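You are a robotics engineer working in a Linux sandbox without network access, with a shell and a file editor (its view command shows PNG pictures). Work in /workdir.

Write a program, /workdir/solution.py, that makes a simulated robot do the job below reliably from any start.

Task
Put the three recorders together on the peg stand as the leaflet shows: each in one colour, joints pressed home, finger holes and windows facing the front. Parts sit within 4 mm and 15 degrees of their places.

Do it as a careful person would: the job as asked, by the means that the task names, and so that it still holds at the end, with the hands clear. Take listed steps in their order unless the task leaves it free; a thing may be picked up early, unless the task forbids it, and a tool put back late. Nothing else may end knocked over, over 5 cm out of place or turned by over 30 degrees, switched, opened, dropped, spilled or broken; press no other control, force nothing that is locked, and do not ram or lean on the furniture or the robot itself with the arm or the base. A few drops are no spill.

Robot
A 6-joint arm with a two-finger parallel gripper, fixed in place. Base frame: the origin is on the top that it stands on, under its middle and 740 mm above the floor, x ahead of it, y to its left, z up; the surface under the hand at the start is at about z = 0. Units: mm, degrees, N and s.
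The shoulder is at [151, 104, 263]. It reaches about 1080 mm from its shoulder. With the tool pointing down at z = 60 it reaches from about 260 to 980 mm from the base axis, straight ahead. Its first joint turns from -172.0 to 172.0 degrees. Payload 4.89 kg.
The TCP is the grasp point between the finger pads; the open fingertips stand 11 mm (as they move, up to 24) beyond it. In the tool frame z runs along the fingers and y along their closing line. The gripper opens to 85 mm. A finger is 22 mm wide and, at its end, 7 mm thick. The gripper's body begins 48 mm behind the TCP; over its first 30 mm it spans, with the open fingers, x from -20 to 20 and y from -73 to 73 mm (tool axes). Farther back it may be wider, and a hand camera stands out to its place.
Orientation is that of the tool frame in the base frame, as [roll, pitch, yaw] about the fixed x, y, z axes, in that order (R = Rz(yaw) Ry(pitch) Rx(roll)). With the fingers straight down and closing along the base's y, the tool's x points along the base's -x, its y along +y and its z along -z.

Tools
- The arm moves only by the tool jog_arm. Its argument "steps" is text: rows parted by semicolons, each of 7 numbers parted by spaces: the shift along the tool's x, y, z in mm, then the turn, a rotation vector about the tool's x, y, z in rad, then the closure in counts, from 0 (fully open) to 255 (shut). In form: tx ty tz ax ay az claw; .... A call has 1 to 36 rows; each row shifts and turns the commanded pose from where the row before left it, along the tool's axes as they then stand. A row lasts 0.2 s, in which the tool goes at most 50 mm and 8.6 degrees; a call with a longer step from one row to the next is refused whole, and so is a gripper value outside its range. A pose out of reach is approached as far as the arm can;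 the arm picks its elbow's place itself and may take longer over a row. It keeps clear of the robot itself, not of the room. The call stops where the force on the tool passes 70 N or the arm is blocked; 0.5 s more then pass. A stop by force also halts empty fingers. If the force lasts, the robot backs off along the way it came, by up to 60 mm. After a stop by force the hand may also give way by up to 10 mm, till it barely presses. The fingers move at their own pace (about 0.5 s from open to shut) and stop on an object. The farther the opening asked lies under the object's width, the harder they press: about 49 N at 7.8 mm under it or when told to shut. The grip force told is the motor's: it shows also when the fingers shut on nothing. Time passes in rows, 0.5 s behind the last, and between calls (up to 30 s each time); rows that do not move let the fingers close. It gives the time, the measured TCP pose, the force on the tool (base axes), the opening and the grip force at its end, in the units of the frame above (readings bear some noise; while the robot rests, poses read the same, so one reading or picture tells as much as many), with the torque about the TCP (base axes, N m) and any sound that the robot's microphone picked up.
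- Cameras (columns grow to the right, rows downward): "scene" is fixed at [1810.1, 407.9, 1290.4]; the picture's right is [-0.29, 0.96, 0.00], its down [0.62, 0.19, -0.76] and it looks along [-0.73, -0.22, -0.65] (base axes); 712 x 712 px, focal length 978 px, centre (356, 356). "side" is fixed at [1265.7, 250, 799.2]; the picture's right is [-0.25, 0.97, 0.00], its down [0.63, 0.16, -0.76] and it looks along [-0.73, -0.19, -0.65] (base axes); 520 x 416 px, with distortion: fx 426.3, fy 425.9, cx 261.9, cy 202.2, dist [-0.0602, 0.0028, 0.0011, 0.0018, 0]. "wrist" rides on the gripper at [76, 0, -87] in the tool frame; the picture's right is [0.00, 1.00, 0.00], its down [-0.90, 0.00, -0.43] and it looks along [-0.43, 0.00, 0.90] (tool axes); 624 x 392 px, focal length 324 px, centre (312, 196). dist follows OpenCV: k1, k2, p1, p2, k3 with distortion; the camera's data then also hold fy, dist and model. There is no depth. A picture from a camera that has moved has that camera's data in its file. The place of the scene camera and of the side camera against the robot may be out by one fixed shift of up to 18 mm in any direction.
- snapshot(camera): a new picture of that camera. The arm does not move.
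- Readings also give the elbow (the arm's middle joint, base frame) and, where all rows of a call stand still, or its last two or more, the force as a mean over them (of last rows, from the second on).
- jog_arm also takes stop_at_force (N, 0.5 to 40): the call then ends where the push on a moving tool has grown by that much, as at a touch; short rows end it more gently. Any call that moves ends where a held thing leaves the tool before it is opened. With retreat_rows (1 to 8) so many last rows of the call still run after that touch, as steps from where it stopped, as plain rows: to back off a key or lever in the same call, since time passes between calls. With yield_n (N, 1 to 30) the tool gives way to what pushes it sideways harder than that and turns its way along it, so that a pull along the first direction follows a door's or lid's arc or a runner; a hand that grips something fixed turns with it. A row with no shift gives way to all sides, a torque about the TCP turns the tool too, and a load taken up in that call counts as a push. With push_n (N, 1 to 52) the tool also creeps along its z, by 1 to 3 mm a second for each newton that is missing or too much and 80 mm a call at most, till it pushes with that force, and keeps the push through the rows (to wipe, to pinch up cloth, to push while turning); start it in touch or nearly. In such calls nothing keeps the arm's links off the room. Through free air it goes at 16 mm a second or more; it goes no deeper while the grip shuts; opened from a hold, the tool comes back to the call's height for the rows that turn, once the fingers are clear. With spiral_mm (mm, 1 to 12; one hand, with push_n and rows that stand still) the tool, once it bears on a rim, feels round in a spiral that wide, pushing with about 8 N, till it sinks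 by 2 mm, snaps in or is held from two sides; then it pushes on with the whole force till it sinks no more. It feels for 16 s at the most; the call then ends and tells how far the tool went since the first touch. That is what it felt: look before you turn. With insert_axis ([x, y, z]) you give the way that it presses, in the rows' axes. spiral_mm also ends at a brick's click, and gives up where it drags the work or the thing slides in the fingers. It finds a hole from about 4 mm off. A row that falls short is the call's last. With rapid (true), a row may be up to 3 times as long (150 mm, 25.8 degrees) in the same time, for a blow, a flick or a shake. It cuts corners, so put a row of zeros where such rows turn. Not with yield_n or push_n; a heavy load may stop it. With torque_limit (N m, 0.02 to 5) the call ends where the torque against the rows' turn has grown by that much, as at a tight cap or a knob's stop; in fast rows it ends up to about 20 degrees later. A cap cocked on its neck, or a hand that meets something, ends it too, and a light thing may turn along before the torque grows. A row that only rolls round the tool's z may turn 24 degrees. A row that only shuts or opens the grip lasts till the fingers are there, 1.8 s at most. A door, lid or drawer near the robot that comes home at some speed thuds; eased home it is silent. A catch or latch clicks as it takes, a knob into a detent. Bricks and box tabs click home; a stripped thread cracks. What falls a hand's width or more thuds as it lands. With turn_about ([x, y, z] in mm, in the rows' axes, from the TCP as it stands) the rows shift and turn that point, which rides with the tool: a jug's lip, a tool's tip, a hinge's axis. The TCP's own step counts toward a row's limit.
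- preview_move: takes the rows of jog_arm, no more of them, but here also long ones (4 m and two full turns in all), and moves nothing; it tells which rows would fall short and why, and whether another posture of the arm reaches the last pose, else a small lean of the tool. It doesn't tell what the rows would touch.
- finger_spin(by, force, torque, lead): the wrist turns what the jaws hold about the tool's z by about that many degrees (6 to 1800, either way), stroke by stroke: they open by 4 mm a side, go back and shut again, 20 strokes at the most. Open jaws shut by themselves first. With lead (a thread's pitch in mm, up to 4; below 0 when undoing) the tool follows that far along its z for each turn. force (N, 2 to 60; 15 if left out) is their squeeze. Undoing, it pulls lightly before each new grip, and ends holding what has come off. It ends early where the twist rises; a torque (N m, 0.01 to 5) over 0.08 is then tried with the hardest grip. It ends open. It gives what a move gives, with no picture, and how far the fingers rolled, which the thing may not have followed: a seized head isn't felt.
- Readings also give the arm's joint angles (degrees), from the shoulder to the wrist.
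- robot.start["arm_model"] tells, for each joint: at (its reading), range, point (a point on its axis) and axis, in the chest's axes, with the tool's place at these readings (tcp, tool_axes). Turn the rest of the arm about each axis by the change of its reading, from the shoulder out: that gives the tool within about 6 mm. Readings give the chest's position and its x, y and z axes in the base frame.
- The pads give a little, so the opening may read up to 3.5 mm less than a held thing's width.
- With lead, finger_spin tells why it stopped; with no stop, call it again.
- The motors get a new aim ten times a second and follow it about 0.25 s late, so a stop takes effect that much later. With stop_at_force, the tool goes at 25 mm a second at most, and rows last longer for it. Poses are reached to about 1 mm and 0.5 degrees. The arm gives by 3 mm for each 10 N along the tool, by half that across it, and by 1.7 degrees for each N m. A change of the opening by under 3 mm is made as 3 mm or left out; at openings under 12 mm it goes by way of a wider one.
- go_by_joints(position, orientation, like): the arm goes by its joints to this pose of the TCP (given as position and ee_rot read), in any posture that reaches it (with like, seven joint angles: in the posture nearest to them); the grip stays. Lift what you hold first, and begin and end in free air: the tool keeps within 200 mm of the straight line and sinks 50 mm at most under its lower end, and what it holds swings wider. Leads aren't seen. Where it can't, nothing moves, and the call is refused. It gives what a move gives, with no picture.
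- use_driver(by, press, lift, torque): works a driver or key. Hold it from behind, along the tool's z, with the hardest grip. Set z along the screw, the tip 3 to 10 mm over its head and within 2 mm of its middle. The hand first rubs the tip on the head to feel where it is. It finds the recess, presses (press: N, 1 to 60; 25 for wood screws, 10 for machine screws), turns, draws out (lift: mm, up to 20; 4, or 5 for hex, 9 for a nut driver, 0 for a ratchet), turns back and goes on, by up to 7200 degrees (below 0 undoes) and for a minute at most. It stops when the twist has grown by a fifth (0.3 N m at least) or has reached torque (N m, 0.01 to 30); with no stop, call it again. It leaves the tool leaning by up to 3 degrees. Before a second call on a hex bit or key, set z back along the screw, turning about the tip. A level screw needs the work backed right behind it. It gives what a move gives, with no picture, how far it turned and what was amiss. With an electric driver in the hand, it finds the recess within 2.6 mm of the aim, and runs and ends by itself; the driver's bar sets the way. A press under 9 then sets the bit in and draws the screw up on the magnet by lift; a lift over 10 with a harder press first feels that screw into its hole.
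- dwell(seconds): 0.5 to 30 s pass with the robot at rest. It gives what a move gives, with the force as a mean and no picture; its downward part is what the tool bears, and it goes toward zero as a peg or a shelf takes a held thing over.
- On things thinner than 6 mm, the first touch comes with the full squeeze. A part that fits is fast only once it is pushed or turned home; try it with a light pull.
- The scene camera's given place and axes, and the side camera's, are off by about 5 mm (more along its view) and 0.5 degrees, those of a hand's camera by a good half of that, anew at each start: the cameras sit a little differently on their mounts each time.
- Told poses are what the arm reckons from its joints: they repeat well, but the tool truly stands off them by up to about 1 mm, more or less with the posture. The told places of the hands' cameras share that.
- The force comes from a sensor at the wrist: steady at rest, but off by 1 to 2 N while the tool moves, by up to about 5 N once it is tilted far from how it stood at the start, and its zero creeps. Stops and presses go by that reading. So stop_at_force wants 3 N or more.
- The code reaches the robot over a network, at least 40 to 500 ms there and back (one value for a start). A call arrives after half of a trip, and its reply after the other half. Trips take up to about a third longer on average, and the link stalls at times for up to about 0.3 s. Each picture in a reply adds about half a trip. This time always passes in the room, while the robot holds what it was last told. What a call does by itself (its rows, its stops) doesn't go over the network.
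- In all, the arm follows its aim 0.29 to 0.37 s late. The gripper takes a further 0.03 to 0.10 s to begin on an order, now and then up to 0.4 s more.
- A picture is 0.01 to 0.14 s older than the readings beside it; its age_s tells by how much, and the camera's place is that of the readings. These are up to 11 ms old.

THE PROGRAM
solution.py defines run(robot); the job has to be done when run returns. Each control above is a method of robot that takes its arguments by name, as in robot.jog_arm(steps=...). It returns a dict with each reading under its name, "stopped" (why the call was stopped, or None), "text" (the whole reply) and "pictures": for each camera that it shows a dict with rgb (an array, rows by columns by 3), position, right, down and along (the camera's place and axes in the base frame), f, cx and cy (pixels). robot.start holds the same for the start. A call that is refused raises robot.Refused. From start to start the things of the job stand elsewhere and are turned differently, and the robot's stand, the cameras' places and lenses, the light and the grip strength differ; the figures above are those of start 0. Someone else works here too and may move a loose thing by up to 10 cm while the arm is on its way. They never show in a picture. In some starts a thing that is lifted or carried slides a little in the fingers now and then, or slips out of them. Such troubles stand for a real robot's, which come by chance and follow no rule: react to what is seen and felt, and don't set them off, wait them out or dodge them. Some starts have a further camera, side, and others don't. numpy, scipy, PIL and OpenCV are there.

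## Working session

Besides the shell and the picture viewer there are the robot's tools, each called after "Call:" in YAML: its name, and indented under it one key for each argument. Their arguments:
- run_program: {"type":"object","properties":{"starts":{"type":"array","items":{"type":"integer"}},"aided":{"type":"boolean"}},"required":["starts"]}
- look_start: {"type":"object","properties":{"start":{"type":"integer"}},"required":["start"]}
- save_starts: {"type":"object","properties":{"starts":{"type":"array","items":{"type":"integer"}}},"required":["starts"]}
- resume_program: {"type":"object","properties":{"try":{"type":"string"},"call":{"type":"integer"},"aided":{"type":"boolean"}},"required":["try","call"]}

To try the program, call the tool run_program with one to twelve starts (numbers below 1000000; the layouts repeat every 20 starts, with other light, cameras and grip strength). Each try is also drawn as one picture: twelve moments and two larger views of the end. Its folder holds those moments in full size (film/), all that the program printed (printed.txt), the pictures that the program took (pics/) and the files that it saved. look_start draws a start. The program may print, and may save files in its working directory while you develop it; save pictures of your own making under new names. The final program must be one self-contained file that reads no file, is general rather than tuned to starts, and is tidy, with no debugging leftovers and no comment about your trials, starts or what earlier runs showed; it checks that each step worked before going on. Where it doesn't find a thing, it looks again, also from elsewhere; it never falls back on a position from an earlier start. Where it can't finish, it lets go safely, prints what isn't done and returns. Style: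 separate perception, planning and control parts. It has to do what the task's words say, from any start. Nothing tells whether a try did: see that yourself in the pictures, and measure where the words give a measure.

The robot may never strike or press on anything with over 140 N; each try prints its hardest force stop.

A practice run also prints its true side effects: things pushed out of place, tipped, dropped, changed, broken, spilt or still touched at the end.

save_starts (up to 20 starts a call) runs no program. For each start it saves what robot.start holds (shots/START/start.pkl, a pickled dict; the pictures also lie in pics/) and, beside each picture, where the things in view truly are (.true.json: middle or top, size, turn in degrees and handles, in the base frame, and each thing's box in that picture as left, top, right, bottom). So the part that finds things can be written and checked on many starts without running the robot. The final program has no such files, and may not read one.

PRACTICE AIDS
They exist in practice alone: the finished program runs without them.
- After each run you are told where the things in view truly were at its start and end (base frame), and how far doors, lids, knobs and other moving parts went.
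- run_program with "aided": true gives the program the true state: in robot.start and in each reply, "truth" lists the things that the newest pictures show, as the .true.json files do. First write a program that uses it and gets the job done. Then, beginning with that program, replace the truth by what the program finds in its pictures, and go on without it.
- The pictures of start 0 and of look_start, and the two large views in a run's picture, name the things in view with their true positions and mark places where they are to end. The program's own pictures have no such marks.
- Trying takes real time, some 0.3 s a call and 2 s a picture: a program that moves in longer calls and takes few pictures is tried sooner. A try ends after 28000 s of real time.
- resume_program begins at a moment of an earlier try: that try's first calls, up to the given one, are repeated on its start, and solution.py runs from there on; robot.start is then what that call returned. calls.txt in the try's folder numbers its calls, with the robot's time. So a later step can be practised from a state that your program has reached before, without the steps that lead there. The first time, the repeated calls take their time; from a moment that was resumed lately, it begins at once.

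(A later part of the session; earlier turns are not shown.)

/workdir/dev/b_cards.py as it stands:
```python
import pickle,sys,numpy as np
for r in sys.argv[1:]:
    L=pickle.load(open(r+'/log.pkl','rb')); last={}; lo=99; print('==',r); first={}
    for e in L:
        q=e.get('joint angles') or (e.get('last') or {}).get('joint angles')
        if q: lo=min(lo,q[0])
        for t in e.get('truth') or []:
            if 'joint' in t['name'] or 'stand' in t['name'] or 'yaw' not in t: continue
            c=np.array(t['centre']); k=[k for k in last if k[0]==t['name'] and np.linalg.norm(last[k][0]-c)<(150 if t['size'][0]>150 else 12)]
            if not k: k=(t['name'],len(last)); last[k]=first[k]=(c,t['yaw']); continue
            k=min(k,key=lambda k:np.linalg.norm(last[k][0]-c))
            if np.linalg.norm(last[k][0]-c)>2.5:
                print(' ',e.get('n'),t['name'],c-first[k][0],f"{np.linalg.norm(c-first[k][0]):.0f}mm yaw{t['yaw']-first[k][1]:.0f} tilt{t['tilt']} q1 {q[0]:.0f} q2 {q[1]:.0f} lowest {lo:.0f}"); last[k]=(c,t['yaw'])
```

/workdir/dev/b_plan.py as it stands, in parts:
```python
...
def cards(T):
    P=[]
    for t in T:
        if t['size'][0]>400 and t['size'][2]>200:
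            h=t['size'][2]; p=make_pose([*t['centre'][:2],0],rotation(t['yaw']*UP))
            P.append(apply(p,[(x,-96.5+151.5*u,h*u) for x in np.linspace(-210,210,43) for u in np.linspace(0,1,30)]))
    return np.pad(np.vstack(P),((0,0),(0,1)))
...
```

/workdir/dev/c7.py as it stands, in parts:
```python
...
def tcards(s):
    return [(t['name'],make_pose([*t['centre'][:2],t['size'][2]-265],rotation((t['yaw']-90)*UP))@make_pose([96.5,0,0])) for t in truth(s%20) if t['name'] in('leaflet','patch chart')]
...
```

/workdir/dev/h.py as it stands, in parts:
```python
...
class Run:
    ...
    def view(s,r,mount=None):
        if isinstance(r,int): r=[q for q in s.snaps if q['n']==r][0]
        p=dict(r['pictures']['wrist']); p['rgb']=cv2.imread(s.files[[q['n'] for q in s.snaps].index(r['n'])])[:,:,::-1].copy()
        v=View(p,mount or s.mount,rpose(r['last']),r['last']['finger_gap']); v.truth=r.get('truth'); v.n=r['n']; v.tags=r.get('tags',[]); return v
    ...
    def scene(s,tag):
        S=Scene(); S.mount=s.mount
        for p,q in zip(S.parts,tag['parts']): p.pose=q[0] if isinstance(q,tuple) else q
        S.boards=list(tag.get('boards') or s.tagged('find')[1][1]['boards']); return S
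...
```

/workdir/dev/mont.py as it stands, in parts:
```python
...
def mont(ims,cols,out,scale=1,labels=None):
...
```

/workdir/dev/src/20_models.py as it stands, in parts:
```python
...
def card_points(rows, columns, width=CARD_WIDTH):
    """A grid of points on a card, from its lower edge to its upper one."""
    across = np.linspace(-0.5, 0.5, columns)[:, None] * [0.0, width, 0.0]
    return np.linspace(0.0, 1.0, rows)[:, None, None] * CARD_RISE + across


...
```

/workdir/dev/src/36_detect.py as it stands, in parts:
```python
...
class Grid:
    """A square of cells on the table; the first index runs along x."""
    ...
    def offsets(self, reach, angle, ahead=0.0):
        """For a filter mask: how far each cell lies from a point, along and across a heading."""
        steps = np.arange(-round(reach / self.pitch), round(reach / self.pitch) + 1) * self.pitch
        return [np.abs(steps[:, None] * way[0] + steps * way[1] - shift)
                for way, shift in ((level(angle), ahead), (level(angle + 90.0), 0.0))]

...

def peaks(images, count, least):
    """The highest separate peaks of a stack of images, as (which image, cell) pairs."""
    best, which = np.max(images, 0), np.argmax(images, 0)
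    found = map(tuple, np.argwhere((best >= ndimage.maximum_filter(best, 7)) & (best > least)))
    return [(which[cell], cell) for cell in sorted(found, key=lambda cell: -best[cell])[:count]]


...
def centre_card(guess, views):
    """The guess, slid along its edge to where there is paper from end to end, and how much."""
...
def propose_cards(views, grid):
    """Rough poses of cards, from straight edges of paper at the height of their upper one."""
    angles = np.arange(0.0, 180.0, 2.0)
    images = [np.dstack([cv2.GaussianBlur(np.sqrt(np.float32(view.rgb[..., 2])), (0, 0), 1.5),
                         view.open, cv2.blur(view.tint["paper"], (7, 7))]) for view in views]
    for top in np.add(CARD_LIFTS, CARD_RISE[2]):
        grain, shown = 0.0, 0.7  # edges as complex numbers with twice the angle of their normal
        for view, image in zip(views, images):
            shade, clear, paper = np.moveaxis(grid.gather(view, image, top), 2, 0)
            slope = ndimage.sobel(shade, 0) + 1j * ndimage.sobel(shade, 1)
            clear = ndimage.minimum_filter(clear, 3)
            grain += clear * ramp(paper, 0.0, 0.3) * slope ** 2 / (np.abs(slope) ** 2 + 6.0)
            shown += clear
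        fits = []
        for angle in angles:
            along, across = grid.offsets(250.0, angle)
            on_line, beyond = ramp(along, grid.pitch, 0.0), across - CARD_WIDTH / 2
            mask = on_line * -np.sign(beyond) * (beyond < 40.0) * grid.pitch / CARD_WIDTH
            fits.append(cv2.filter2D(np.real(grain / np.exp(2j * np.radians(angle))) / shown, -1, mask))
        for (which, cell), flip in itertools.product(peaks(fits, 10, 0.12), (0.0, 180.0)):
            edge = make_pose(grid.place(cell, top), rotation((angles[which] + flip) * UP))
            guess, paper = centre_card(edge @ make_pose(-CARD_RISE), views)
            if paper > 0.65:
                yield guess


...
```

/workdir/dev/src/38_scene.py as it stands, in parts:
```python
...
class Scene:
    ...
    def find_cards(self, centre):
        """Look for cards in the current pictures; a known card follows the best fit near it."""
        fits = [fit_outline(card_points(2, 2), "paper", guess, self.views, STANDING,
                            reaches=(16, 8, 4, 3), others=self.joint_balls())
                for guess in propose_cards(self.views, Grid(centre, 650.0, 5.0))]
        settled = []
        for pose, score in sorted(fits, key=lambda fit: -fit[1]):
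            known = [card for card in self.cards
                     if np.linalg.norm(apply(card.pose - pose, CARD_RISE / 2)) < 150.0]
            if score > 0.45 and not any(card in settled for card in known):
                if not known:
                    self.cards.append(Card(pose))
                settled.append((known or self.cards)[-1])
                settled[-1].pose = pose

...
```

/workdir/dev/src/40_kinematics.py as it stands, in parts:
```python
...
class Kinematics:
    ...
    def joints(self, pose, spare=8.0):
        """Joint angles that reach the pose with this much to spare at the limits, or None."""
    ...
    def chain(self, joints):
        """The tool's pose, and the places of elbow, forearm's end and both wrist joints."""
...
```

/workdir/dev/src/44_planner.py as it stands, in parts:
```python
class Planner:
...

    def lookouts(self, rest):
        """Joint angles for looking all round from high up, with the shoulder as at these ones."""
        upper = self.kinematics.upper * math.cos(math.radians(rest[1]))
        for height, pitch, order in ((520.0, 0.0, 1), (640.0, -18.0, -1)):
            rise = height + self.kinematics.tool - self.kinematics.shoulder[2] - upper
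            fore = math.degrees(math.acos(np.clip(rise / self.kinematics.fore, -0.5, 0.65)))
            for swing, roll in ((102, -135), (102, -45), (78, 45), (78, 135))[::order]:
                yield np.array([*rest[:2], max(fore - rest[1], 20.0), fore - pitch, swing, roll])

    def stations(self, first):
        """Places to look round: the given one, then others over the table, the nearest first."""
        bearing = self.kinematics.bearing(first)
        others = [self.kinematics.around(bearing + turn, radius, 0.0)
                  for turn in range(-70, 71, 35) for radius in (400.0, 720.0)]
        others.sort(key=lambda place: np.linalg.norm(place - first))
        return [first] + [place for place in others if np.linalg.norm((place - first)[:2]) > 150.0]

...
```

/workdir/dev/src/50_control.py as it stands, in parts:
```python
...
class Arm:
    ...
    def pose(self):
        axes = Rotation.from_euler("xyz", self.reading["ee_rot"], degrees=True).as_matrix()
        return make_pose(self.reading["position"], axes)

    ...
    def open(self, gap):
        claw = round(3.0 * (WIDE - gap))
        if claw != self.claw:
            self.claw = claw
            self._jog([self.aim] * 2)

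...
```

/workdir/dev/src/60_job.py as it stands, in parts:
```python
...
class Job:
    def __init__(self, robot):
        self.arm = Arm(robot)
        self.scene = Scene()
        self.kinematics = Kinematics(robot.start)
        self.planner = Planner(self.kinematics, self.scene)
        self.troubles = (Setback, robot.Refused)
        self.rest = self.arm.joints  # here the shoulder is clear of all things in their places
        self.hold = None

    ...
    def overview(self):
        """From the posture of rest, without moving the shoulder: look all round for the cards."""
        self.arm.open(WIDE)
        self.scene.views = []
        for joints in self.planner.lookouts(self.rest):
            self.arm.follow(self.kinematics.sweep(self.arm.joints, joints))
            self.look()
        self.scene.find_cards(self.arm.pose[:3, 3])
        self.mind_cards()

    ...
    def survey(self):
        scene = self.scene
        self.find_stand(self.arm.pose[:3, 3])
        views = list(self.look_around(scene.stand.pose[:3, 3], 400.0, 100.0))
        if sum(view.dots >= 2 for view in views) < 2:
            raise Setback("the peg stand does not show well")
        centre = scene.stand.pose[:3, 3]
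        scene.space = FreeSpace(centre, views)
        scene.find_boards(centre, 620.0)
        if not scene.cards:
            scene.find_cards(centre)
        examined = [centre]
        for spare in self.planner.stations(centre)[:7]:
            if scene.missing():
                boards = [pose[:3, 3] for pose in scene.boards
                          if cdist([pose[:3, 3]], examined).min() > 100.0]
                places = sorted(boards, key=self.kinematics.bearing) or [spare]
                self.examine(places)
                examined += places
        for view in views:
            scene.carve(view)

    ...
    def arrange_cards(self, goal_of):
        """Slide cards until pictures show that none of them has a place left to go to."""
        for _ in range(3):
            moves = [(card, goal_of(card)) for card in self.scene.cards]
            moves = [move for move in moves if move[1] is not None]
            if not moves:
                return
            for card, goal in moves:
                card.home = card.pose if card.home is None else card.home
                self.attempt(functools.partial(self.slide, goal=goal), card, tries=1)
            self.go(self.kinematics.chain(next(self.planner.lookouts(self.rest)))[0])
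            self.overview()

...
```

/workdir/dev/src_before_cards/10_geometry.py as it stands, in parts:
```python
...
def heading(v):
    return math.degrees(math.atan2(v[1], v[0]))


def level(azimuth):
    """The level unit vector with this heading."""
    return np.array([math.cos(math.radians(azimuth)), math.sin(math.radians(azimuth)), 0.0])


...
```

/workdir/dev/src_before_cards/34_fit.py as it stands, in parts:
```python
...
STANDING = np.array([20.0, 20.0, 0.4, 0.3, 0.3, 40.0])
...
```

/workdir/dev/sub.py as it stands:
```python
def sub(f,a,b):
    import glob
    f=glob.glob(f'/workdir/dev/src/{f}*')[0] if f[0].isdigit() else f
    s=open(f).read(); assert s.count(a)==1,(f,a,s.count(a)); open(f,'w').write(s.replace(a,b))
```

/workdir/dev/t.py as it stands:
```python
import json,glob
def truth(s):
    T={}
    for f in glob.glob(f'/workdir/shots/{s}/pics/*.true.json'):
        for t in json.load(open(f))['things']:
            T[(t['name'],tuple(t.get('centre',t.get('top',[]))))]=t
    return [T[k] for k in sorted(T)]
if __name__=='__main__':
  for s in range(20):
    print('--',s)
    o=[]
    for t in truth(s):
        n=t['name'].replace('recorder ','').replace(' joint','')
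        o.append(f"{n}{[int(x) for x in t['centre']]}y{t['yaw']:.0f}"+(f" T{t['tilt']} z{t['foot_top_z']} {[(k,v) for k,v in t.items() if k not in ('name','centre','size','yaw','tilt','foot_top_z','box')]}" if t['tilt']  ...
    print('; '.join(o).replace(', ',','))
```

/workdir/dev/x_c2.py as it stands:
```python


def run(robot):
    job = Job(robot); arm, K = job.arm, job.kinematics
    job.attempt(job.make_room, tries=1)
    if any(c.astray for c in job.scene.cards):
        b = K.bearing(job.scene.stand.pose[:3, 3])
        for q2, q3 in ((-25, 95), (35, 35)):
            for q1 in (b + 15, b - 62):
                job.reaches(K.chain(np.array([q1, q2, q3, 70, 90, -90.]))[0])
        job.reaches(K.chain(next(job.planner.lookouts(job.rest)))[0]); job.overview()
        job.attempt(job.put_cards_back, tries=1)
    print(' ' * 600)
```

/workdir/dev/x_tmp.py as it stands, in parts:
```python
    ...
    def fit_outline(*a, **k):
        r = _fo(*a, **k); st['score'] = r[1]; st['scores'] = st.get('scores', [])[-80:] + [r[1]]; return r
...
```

```bash
cd /workdir; for s in 6 12 13 19; do echo == $s; cut -c1-250 runs/020_start$s/log.txt; done; python3 dev/b_cards.py runs/020_*
```

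```text
== 6
[2 t6] STAND [545.4 165.2   0. ] yaw-64 tilt0.0
[16 t34] cards ['[382.2 204.2   0.4] yaw-43 tilt0.3', '[ 56.3 525.8  75.9] yaw135 tilt0.5'] 2.1s
[16 t34] pinch [382.2 204.2   0.4] yaw-43 tilt0.3 [47.3 50.2  0. ] [273.2 308.5 266.1] yaw-141 tilt147.0 [ 51.6   1.  117.1  98.3 116.9  13.7] 0.3s
[20 t50]    feel [ 10.  -31.1 -50.3] 5.0 False F [1.1 0.8 0.2] gap46.0 [0.4 2.3 0.3]  
[21 t52]    shut None F [ 1.   1.1 -0.1] gap2.9 [0.3 2.5 0.5]  
[22 t56]    feel [47.3 50.2  0. ] 15.0 False F [0.4 0.5 0. ] gap3.1 [0.8 2.6 0.7]  
[42 t96] cards ['[428.5 255.3   0.5] yaw-44 tilt0.3', '[ 55.7 526.   75.9] yaw135 tilt0.5'] 2.2s
[65 t170] cards ['[428.6 255.1   0.6] yaw-44 tilt0.3', '[ 56.1 525.6  75.9] yaw135 tilt0.5'] 2.2s
[65 t170] pinch [428.6 255.1   0.6] yaw-44 tilt0.3 [-46.4 -50.9  -0. ] [320.  359.6 266.3] yaw39 tilt147.1 [  51.     9.8  107.3   97.5  117.  -166.6] 0.3s
[69 t186]    feel [  9.9 -31.  -50.4] 5.0 False F [0.2 0.6 0.6] gap46.0 [-0.5 -0.1 -0.2]  
[70 t187]    shut None F [-0.6  1.1  1.1] gap2.9 [-0.5  0.  -0.2]  
[71 t192]    feel [-46.4 -50.9  -0. ] 15.0 False F [ 0.9  1.6 -0.2] gap2.9 [-0.6 -0.2  0.3]  
[91 t230] cards ['[381.6 204.3   0.6] yaw-44 tilt0.3', '[ 56.3 525.8  75.9] yaw135 tilt0.5'] 2.2s
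[91 t230] END ['red foot joint', 'ivory foot joint', 'blue foot joint', 'red middle joint', 'ivory middle joint', 'blue middle joint', 'red head joint', 'ivory head joint', 'blue head joint'] [ 2.  -0.5  4.7 -0.4  0.3  0. ]
== 12
[4 t10] STAND [627.4  95.3   0. ] yaw-87 tilt0.0
[16 t33] cards ['[573.5 292.4   0.5] yaw-50 tilt0.2', '[124.1 457.8  75.9] yaw135 tilt0.1'] 2.2s
[16 t33] pinch [124.1 457.8  75.9] yaw135 tilt0.1 [17.  16.9  0. ] [230.8 349.7 340.9] yaw-135 tilt150.2 [ 24.6 -18.7 122.8  93.   62.1 -23. ] 0.3s
[20 t47]    feel [-21.   21.2 -52.1] 5.0 False F [ 0.6 -1.4 -0.4] gap46.0 [ 0.6 -1.1 -1.1]  
[21 t48]    shut None F [ 0.8 -1.9 -0.5] gap2.8 [ 0.7 -1.2 -1.1]  
[22 t50]    feel [17.  16.9  0. ] 15.0 False F [-0.3 -2.1 -1.3] gap2.8 [ 0.4 -1.4 -1.3]  
[42 t88] cards ['[573.3 292.3   0.5] yaw-50 tilt0.2', '[139.6 476.8  76.1] yaw135 tilt1.1'] 2.0s
[65 t165] cards ['[573.3 292.2   0.6] yaw-50 tilt0.2', '[139.3 474.8  75.9] yaw135 tilt0.0'] 2.3s
[65 t165] pinch [139.3 474.8  75.9] yaw135 tilt0.0 [-15.2 -17.   -0. ] [246.7 367.  340.8] yaw-135 tilt150.1 [ 26.  -14.7 120.3  95.   61.9 -21.6] 0.4s
[69 t178]    feel [-21.1  21.2 -52. ] 5.0 False F [ 0.4 -1.1 -1. ] gap46.0 [ 1.3  1.2 -0.1]  
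[70 t180]    shut None F [-0.1 -1.1 -0.5] gap2.8 [ 1.3  1.2 -0.6]  
[71 t182]    feel [-15.2 -17.   -0. ] 15.0 False F [ 0.8 -0.9 -1.1] gap2.8 [ 0.7  1.6 -0.6]  
[91 t219] cards ['[573.3 292.4   0.5] yaw-50 tilt0.2', '[122.8 459.3  75.9] yaw135 tilt0.1'] 2.2s
[91 t219] END ['red foot joint', 'ivory foot joint', 'blue foot joint', 'red middle joint', 'ivory middle joint', 'blue middle joint', 'red head joint', 'ivory head joint', 'blue head joint'] [ 0.5 -0.6  3.7  0.   0.1  0. ]
== 13
[2 t7] STAND [672.   74.2   0. ] yaw56 tilt0.0
[16 t36] cards ['[1101.3  838.9    0. ] yaw-45 tilt0.2', '[ 890.1 1171.9    0. ] yaw135 tilt0.0'] 2.2s
[16 t36] END ['red foot joint', 'ivory foot joint', 'blue foot joint', 'red middle joint', 'ivory middle joint', 'blue middle joint', 'red head joint', 'ivory head joint', 'blue head joint'] [ 0.8 -1.7  5.6  0.1  0.1  0. ]
== 19
[2 t6] STAND [614.9  28.4   0. ] yaw44 tilt0.0
[16 t36] cards ['[490.2 160.5   0.5] yaw-45 tilt0.3', '[ 888.7 1103.7    0. ] yaw135 tilt0.2', '[1100.8  770.2    0.1] yaw-45 tilt0.2'] 2.2s
[16 t36] pinch [490.2 160.5   0.5] yaw-45 tilt0.3 [14.7 14.9  0. ] [382.6 268.4 265.3] yaw-135 tilt150.1 [ 37.8  -2.7 126.7 128.1 119.7  -8.7] 0.3s
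[21 t54]    feel [ 21.1 -21.2 -52. ] 5.0 True F [ 2.  -0.4  2. ] gap46.1 [0. 0. 0.]  
[22 t56] RECOVER <run_path>.Setback: the hand met something on its way to it
[42 t100] cards ['[490.1 160.5   0.4] yaw-45 tilt0.3', '[ 889.1 1103.     0. ] yaw135 tilt0.1', '[1100.4  769.5    0.1] yaw-45 tilt0.2'] 2.5s
[42 t100] pinch [490.1 160.5   0.4] yaw-45 tilt0.3 [14.8 14.9  0. ] [382.5 268.8 265. ] yaw-135 tilt150.0 [ 37.9  -2.6 126.7 128.1 119.7  -8.6] 0.3s
[47 t117]    feel [ 21.1 -21.3 -52. ] 5.0 True F [ 1.4 -1.1  1.6] gap46.1 [0. 0. 0.]  
[48 t119] RECOVER <run_path>.Setback: the hand met something on its way to it
[68 t162] cards ['[490.3 160.6   0.4] yaw-45 tilt0.4', '[ 889.5 1102.6    0. ] yaw135 tilt0.1', '[1100.9  769.4    0.1] yaw-45 tilt0.2'] 2.4s
[68 t162] pinch [490.3 160.6   0.4] yaw-45 tilt0.4 [14.8 14.9  0. ] [382.8 269.  265. ] yaw-135 tilt150.0 [ 37.9  -2.5 126.6 128.  119.7  -8.6] 0.3s
[73 t180]    feel [ 21.1 -21.3 -52. ] 5.0 True F [ 2.2 -1.7  3. ] gap46.1 [0. 0. 0.]  
[74 t182] RECOVER <run_path>.Setback: the hand met something on its way to it
[94 t225] cards ['[490.2 160.5   0.4] yaw-45 tilt0.4', '[ 888.2 1101.2    0.1] yaw135 tilt0.1', '[1100.9  769.7    0.1] yaw-45 tilt0.2'] 2.2s
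[94 t225] END ['red foot joint', 'ivory foot joint', 'blue foot joint', 'red middle joint', 'ivory middle joint', 'blue middle joint', 'red head joint', 'ivory head joint', 'blue head joint'] [ 3.8  2.2  1.1 -0.  -0.  -0.1]
== runs/020_start12
  22 patch chart [15. 18.  0.] 23mm yaw0 tilt0 q1 26 q2 -15 lowest 19
  71 patch chart [-2.  3.  1.] 4mm yaw0 tilt0 q1 25 q2 -18 lowest -52
== runs/020_start13
== runs/020_start19
== runs/020_start6
  22 leaflet [47. 50.  0.] 69mm yaw0 tilt0 q1 51 q2 10 lowest 18
  71 leaflet [0. 0. 0.] 0mm yaw0 tilt0 q1 52 q2 1 lowest -43
```

```bash
cd /workdir/dev; export OMP_NUM_THREADS=1 OPENBLAS_NUM_THREADS=1; cat > c8.py <<'E'
from c7 import *
ims=[]
for n in sys.argv[1:]:
    R=Run(n); V=[R.view(r) for r in R.snaps[:8]]; C=tcards(int(n.split('start')[1])); print(n,[c[:3,3].round() for _,c in C])
    ims+=[v.rgb[:,:,::-1] for v in V]
    for g in propose_cards(V,Grid(V[-1].tool[:3,3],650.,5.)):
        p,s=fit_outline(card_points(2,2),'paper',g,V,STANDING,reaches=(16,8,4,3)); print('  ',g[:3,3].round(),round(heading(g[:3,0])),p[:3,3].round(),round(s,2))
    for n,c in C: print(' true',n,centre_card(c,V)[0][:3,3].round(),centre_card(c,V)[1],fit_outline(card_points(2,2),'paper',c,V,STANDING,reaches=(16,8,4,3))[1])
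mont(ims,4,'/workdir/dev/o.png',.7)
E
python3 c8.py 020_start13 020_start19
```

```text
020_start13 [array([425., 142.,   0.]), array([126., 454.,  75.])]
   [1098.  835.    0.] -46 [1101.  839.    0.] 0.57
   [ 944. 1006.    0.] 136 [ 963. 1017.    0.] 0.15
   [1190.  823.    0.] -44 [1190.  831.    0.] 0.08
   [ 978. 1042.    0.] 136 [ 983. 1038.   -0.] 0.13
   [1221.  856.    0.] -44 [1215.  852.   -0.] 0.09
   [1094.  831.    0.] -44 [1101.  839.    0.] 0.57
   [ 922. 1029.    0.] 138 [ 924. 1034.    0.] 0.13
   [1154.  833.    0.] -42 [1143.  823.   -0.] 0.07
   [ 901. 1186.    0.] 134 [ 890. 1172.   -0.] 0.55
   [1108.  964.    0.] -46 [1116.  966.    0.] 0.16
   [ 871. 1151.    0.] 132 [ 887. 1170.   -0.] 0.55
   [1082.  932.    0.] -48 [1076.  920.   -0.] 0.12
   [ 823. 1102.    0.] 130 [ 837. 1106.    0.] 0.22
   [1149.  978.    0.] -50 [1142.  959.   -0.] 0.19
   [903. 992.   0.] 150 [913. 990.  -0.] 0.15
   [1187.  874.    0.] -30 [1181.  872.   -0.] 0.13
   [ 933. 1048.    0.] 150 [ 937. 1044.   -0.] 0.16
   [1207.  914.    0.] -30 [1203.  913.    0.] 0.11
   [1042.  758.   76.] -44 [1041.  767.   76.] 0.12
   [861. 934.  76.] 156 [865. 939.  76.] 0.1
   [1147.  829.   76.] -24 [1148.  846.   76.] 0.1
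   [ 894. 1113.   76.] 130 [ 925. 1130.   76.] 0.36
   [1086.  877.   76.] -50 [1069.  870.   76.] 0.39
   [1114.  830.   76.] -34 [1105.  833.   76.] 0.12
   [908. 997.  76.] 136 [911. 995.  76.] 0.1
   [1151.  811.   76.] -44 [1153.  804.   76.] 0.06
   [1390.  606.   76.] -44 [1384.  593.   76.] 0.09
   [ 898. 1013.   76.] 156 [ 895. 1008.   76.] 0.15
   [1177.  894.   76.] -24 [1160.  869.   76.] 0.12
   [1065. 1058.   76.] 48 [1073. 1061.   76.] 0.24
   [862. 832.  76.] -132 [861. 831.  76.] 0.15
   [1103.  834.   76.] -40 [1092.  840.   76.] 0.15
   [ 936. 1163.   76.] 132 [ 926. 1156.   76.] 0.22
   [1051.  857.   76.] -48 [1045.  845.   76.] 0.16
 true leaflet [421. 138.   0.] 0.7935159784907467 0.6661153540215632
 true patch chart [129. 458.  75.] 0.6447714374142123 0.658709523496893
020_start19 [array([490., 162.,   0.]), array([163., 429.,  75.])]
   [1102.  769.    0.] -46 [1101.  769.    0.] 0.53
   [482. 151.   0.] -46 [490. 161.   0.] 0.75
   [942. 969.   0.] 136 [943. 966.   0.] 0.09
   [1161.  758.    0.] -44 [1162.  759.    0.] 0.08
   [ 885. 1096.    0.] 134 [ 889. 1102.    0.] 0.54
   [1111.  891.    0.] -46 [1114.  897.    0.] 0.15
   [ 949. 1151.    0.] 132 [ 971. 1160.    0.] 0.28
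   [1149.  922.    0.] -48 [1155.  928.    0.] 0.15
   [966. 953.   0.] 136 [966. 953.   0.] 0.11
   [1181.  738.    0.] -44 [1184.  739.    0.] 0.07
   [1188. 1115.    0.] 40 [1197. 1114.    0.] 0.26
   [1065.  789.    0.] -140 [1069.  790.    0.] 0.15
   [944. 978.   0.] 148 [942. 974.  -0.] 0.14
   [1210.  829.    0.] -32 [1199.  833.   -0.] 0.1
   [1155.  799.    0.] -50 [1163.  806.   -0.] 0.15
   [1054.  695.   76.] -44 [1052.  691.   76.] 0.12
   [1071.  706.   76.] -46 [1051.  692.   76.] 0.12
   [ 817. 1026.   76.] 144 [ 814. 1033.   76.] 0.2
   [1051.  831.   76.] -36 [1045.  814.   76.] 0.24
   [1204.  870.   76.] 44 [1204.  876.   76.] 0.33
   [905. 742.  76.] -136 [910. 736.  76.] 0.13
   [ 923. 1090.   76.] 134 [ 935. 1092.   76.] 0.18
   [1016.  756.   76.] -46 [1014.  744.   76.] 0.18
   [1081. 1001.   76.] 46 [1079. 1001.   76.] 0.2
   [984. 671.  76.] -134 [983. 670.  76.] 0.17
   [ 869. 1026.   76.] 132 [ 914. 1069.   76.] 0.35
   [1069.  797.   76.] -48 [1069.  798.   76.] 0.37
   [ 860. 1070.   76.] 142 [ 876. 1090.   76.] 0.29
   [1044.  812.   76.] -38 [1047.  808.   76.] 0.25
 true leaflet [487. 158.   0.] 0.8253708158443444 0.7504461543970922
 true patch chart [166. 433.  75.] 0.6436966933467083 0.5003940503877607
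```

View /workdir/dev/o.png

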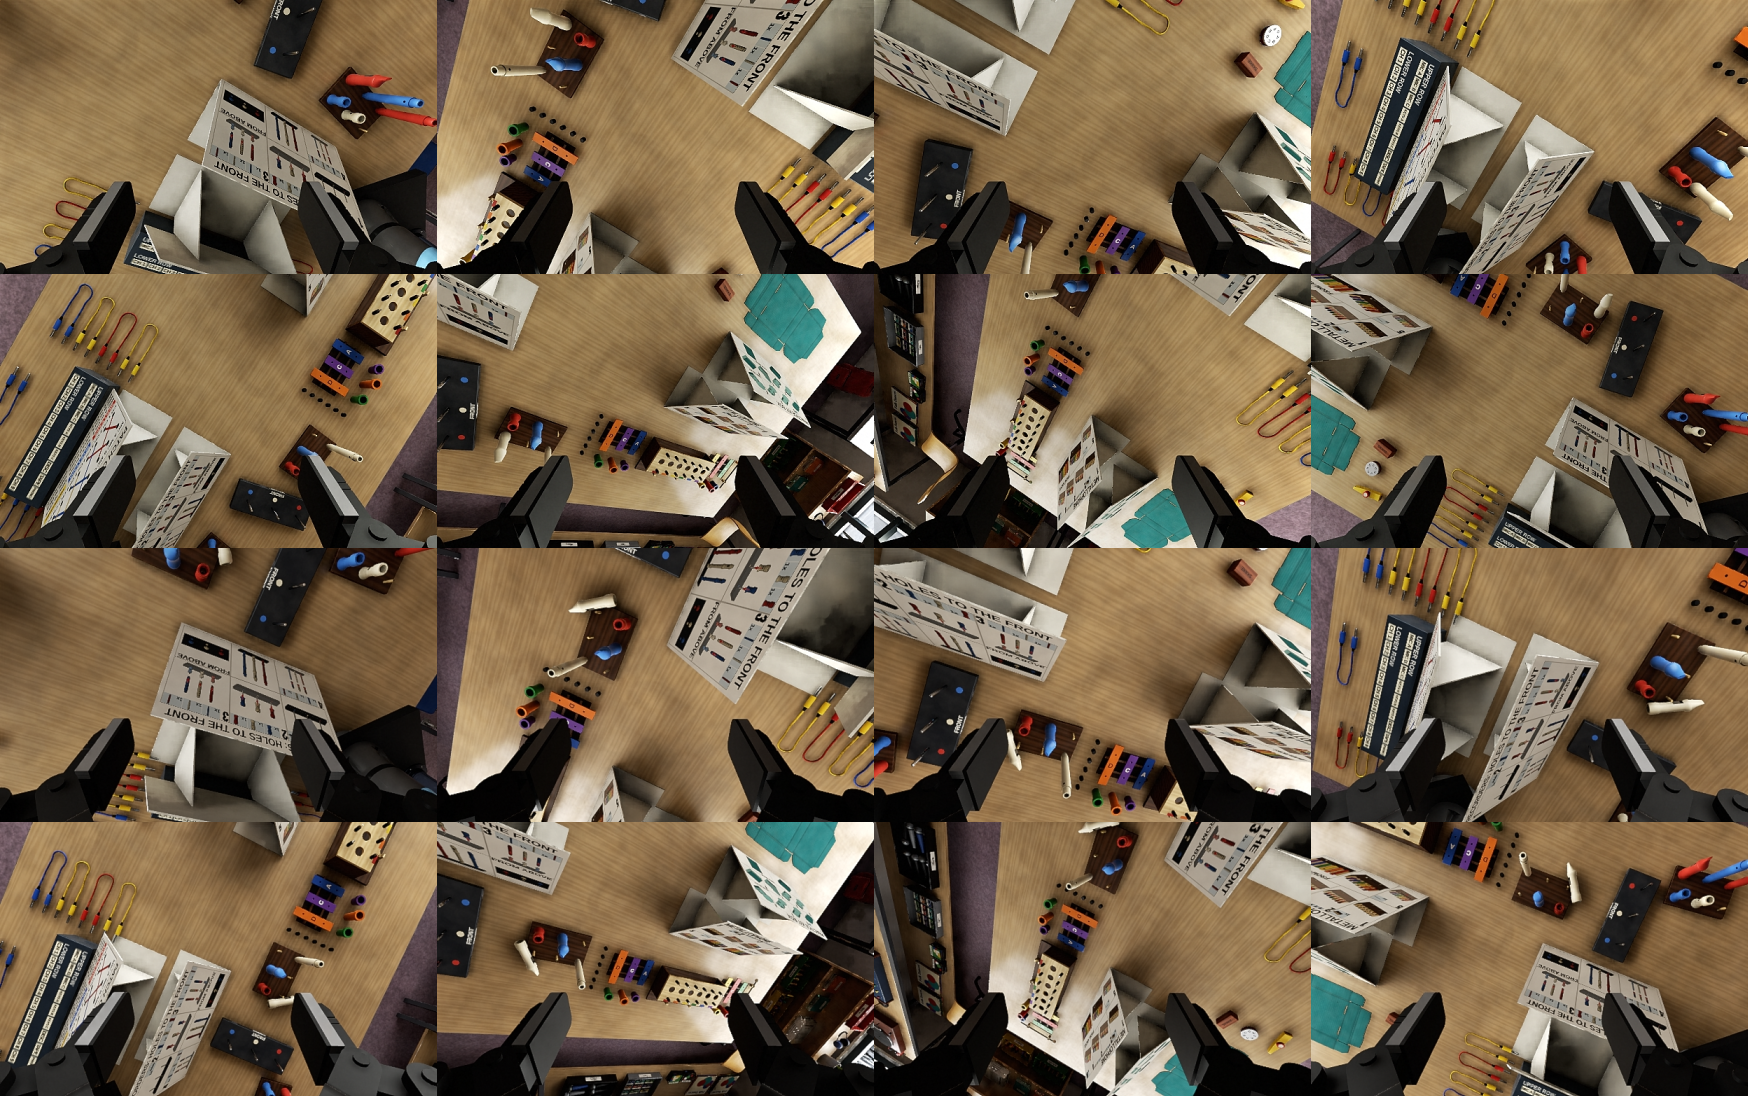

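```bash
cd /workdir/dev; export OMP_NUM_THREADS=1 OPENBLAS_NUM_THREADS=1; cat > e.py <<'E'
from sub import sub
f='/workdir/dev/src/44_planner.py'; s=open(f).read()
a=s.index('    def lookouts'); b=s.index('    def stations')
s=s[:a]+'''    @staticmethod
    def lookouts(pan):
        """Joint angles for looking down from all sides and high up, with the shoulder at rest."""
        return [np.array([pan, 0.0, 62.0, 54.0 - 14.0 * level(roll)[0], 90.0 - 14.0 * level(roll)[1], roll])
                for roll in np.linspace(-147.0, 147.0, 7)]

'''+s[b:]
open(f,'w').write(s)
sub('60','''        self.rest = self.arm.joints  # here the shoulder is clear of all things in their places
''','''        self.lookouts = self.planner.lookouts(self.arm.joints[0])
''')
sub('60','''        """From the posture of rest, without moving the shoulder: look all round for the cards."""''','''        """Look for cards from where the arm first stood, without swinging its shoulder."""''')
sub('60','for joints in self.planner.lookouts(self.rest):','for joints in self.lookouts:')
sub('60','self.kinematics.chain(next(self.planner.lookouts(self.rest)))[0]','self.kinematics.chain(self.lookouts[0])[0]')
sub('60','self.scene.find_cards(self.arm.pose[:3, 3])','self.scene.find_cards(self.kinematics.shoulder)')
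sub('60','scene.find_cards(centre)','scene.find_cards(self.kinematics.shoulder)')
sub('38','Grid(centre, 650.0, 5.0))]','Grid(centre, 900.0, 6.0))]')
sub('36','''        fits = []
        for angle in angles:
            along, across = grid.offsets(250.0, angle)''','''        grain *= (np.hypot(*grid.offsets(grid.reach, 0.0)) < grid.reach) / shown
        fits = []
        for angle in angles:
            along, across = grid.offsets(250.0, angle)''')
sub('36','np.radians(angle))) / shown, -1, mask))','np.radians(angle))), -1, mask))')
sub('36','peaks(fits, 10, 0.12), (0.0, 180.0))','peaks(fits, 12, 0.12, 15), (0.0, 180.0))')
sub('36','if paper > 0.65:','if paper > 0.5:')
sub('36','def peaks(images, count, least):','def peaks(images, count, least, window=7):')
sub('36','maximum_filter(best, 7)','maximum_filter(best, window)')
sub('/workdir/dev/x_c2.py','next(job.planner.lookouts(job.rest))','job.lookouts[0]')
E
python3 e.py; cat > x_ov.py <<'E'


def run(robot):
    job = Job(robot); job.overview(); print(' ' * 600)
E
cat x_ov.py x_log.py > x_tmp.py; ./build.sh dev/x_tmp.py
```

```text
(no output)
```

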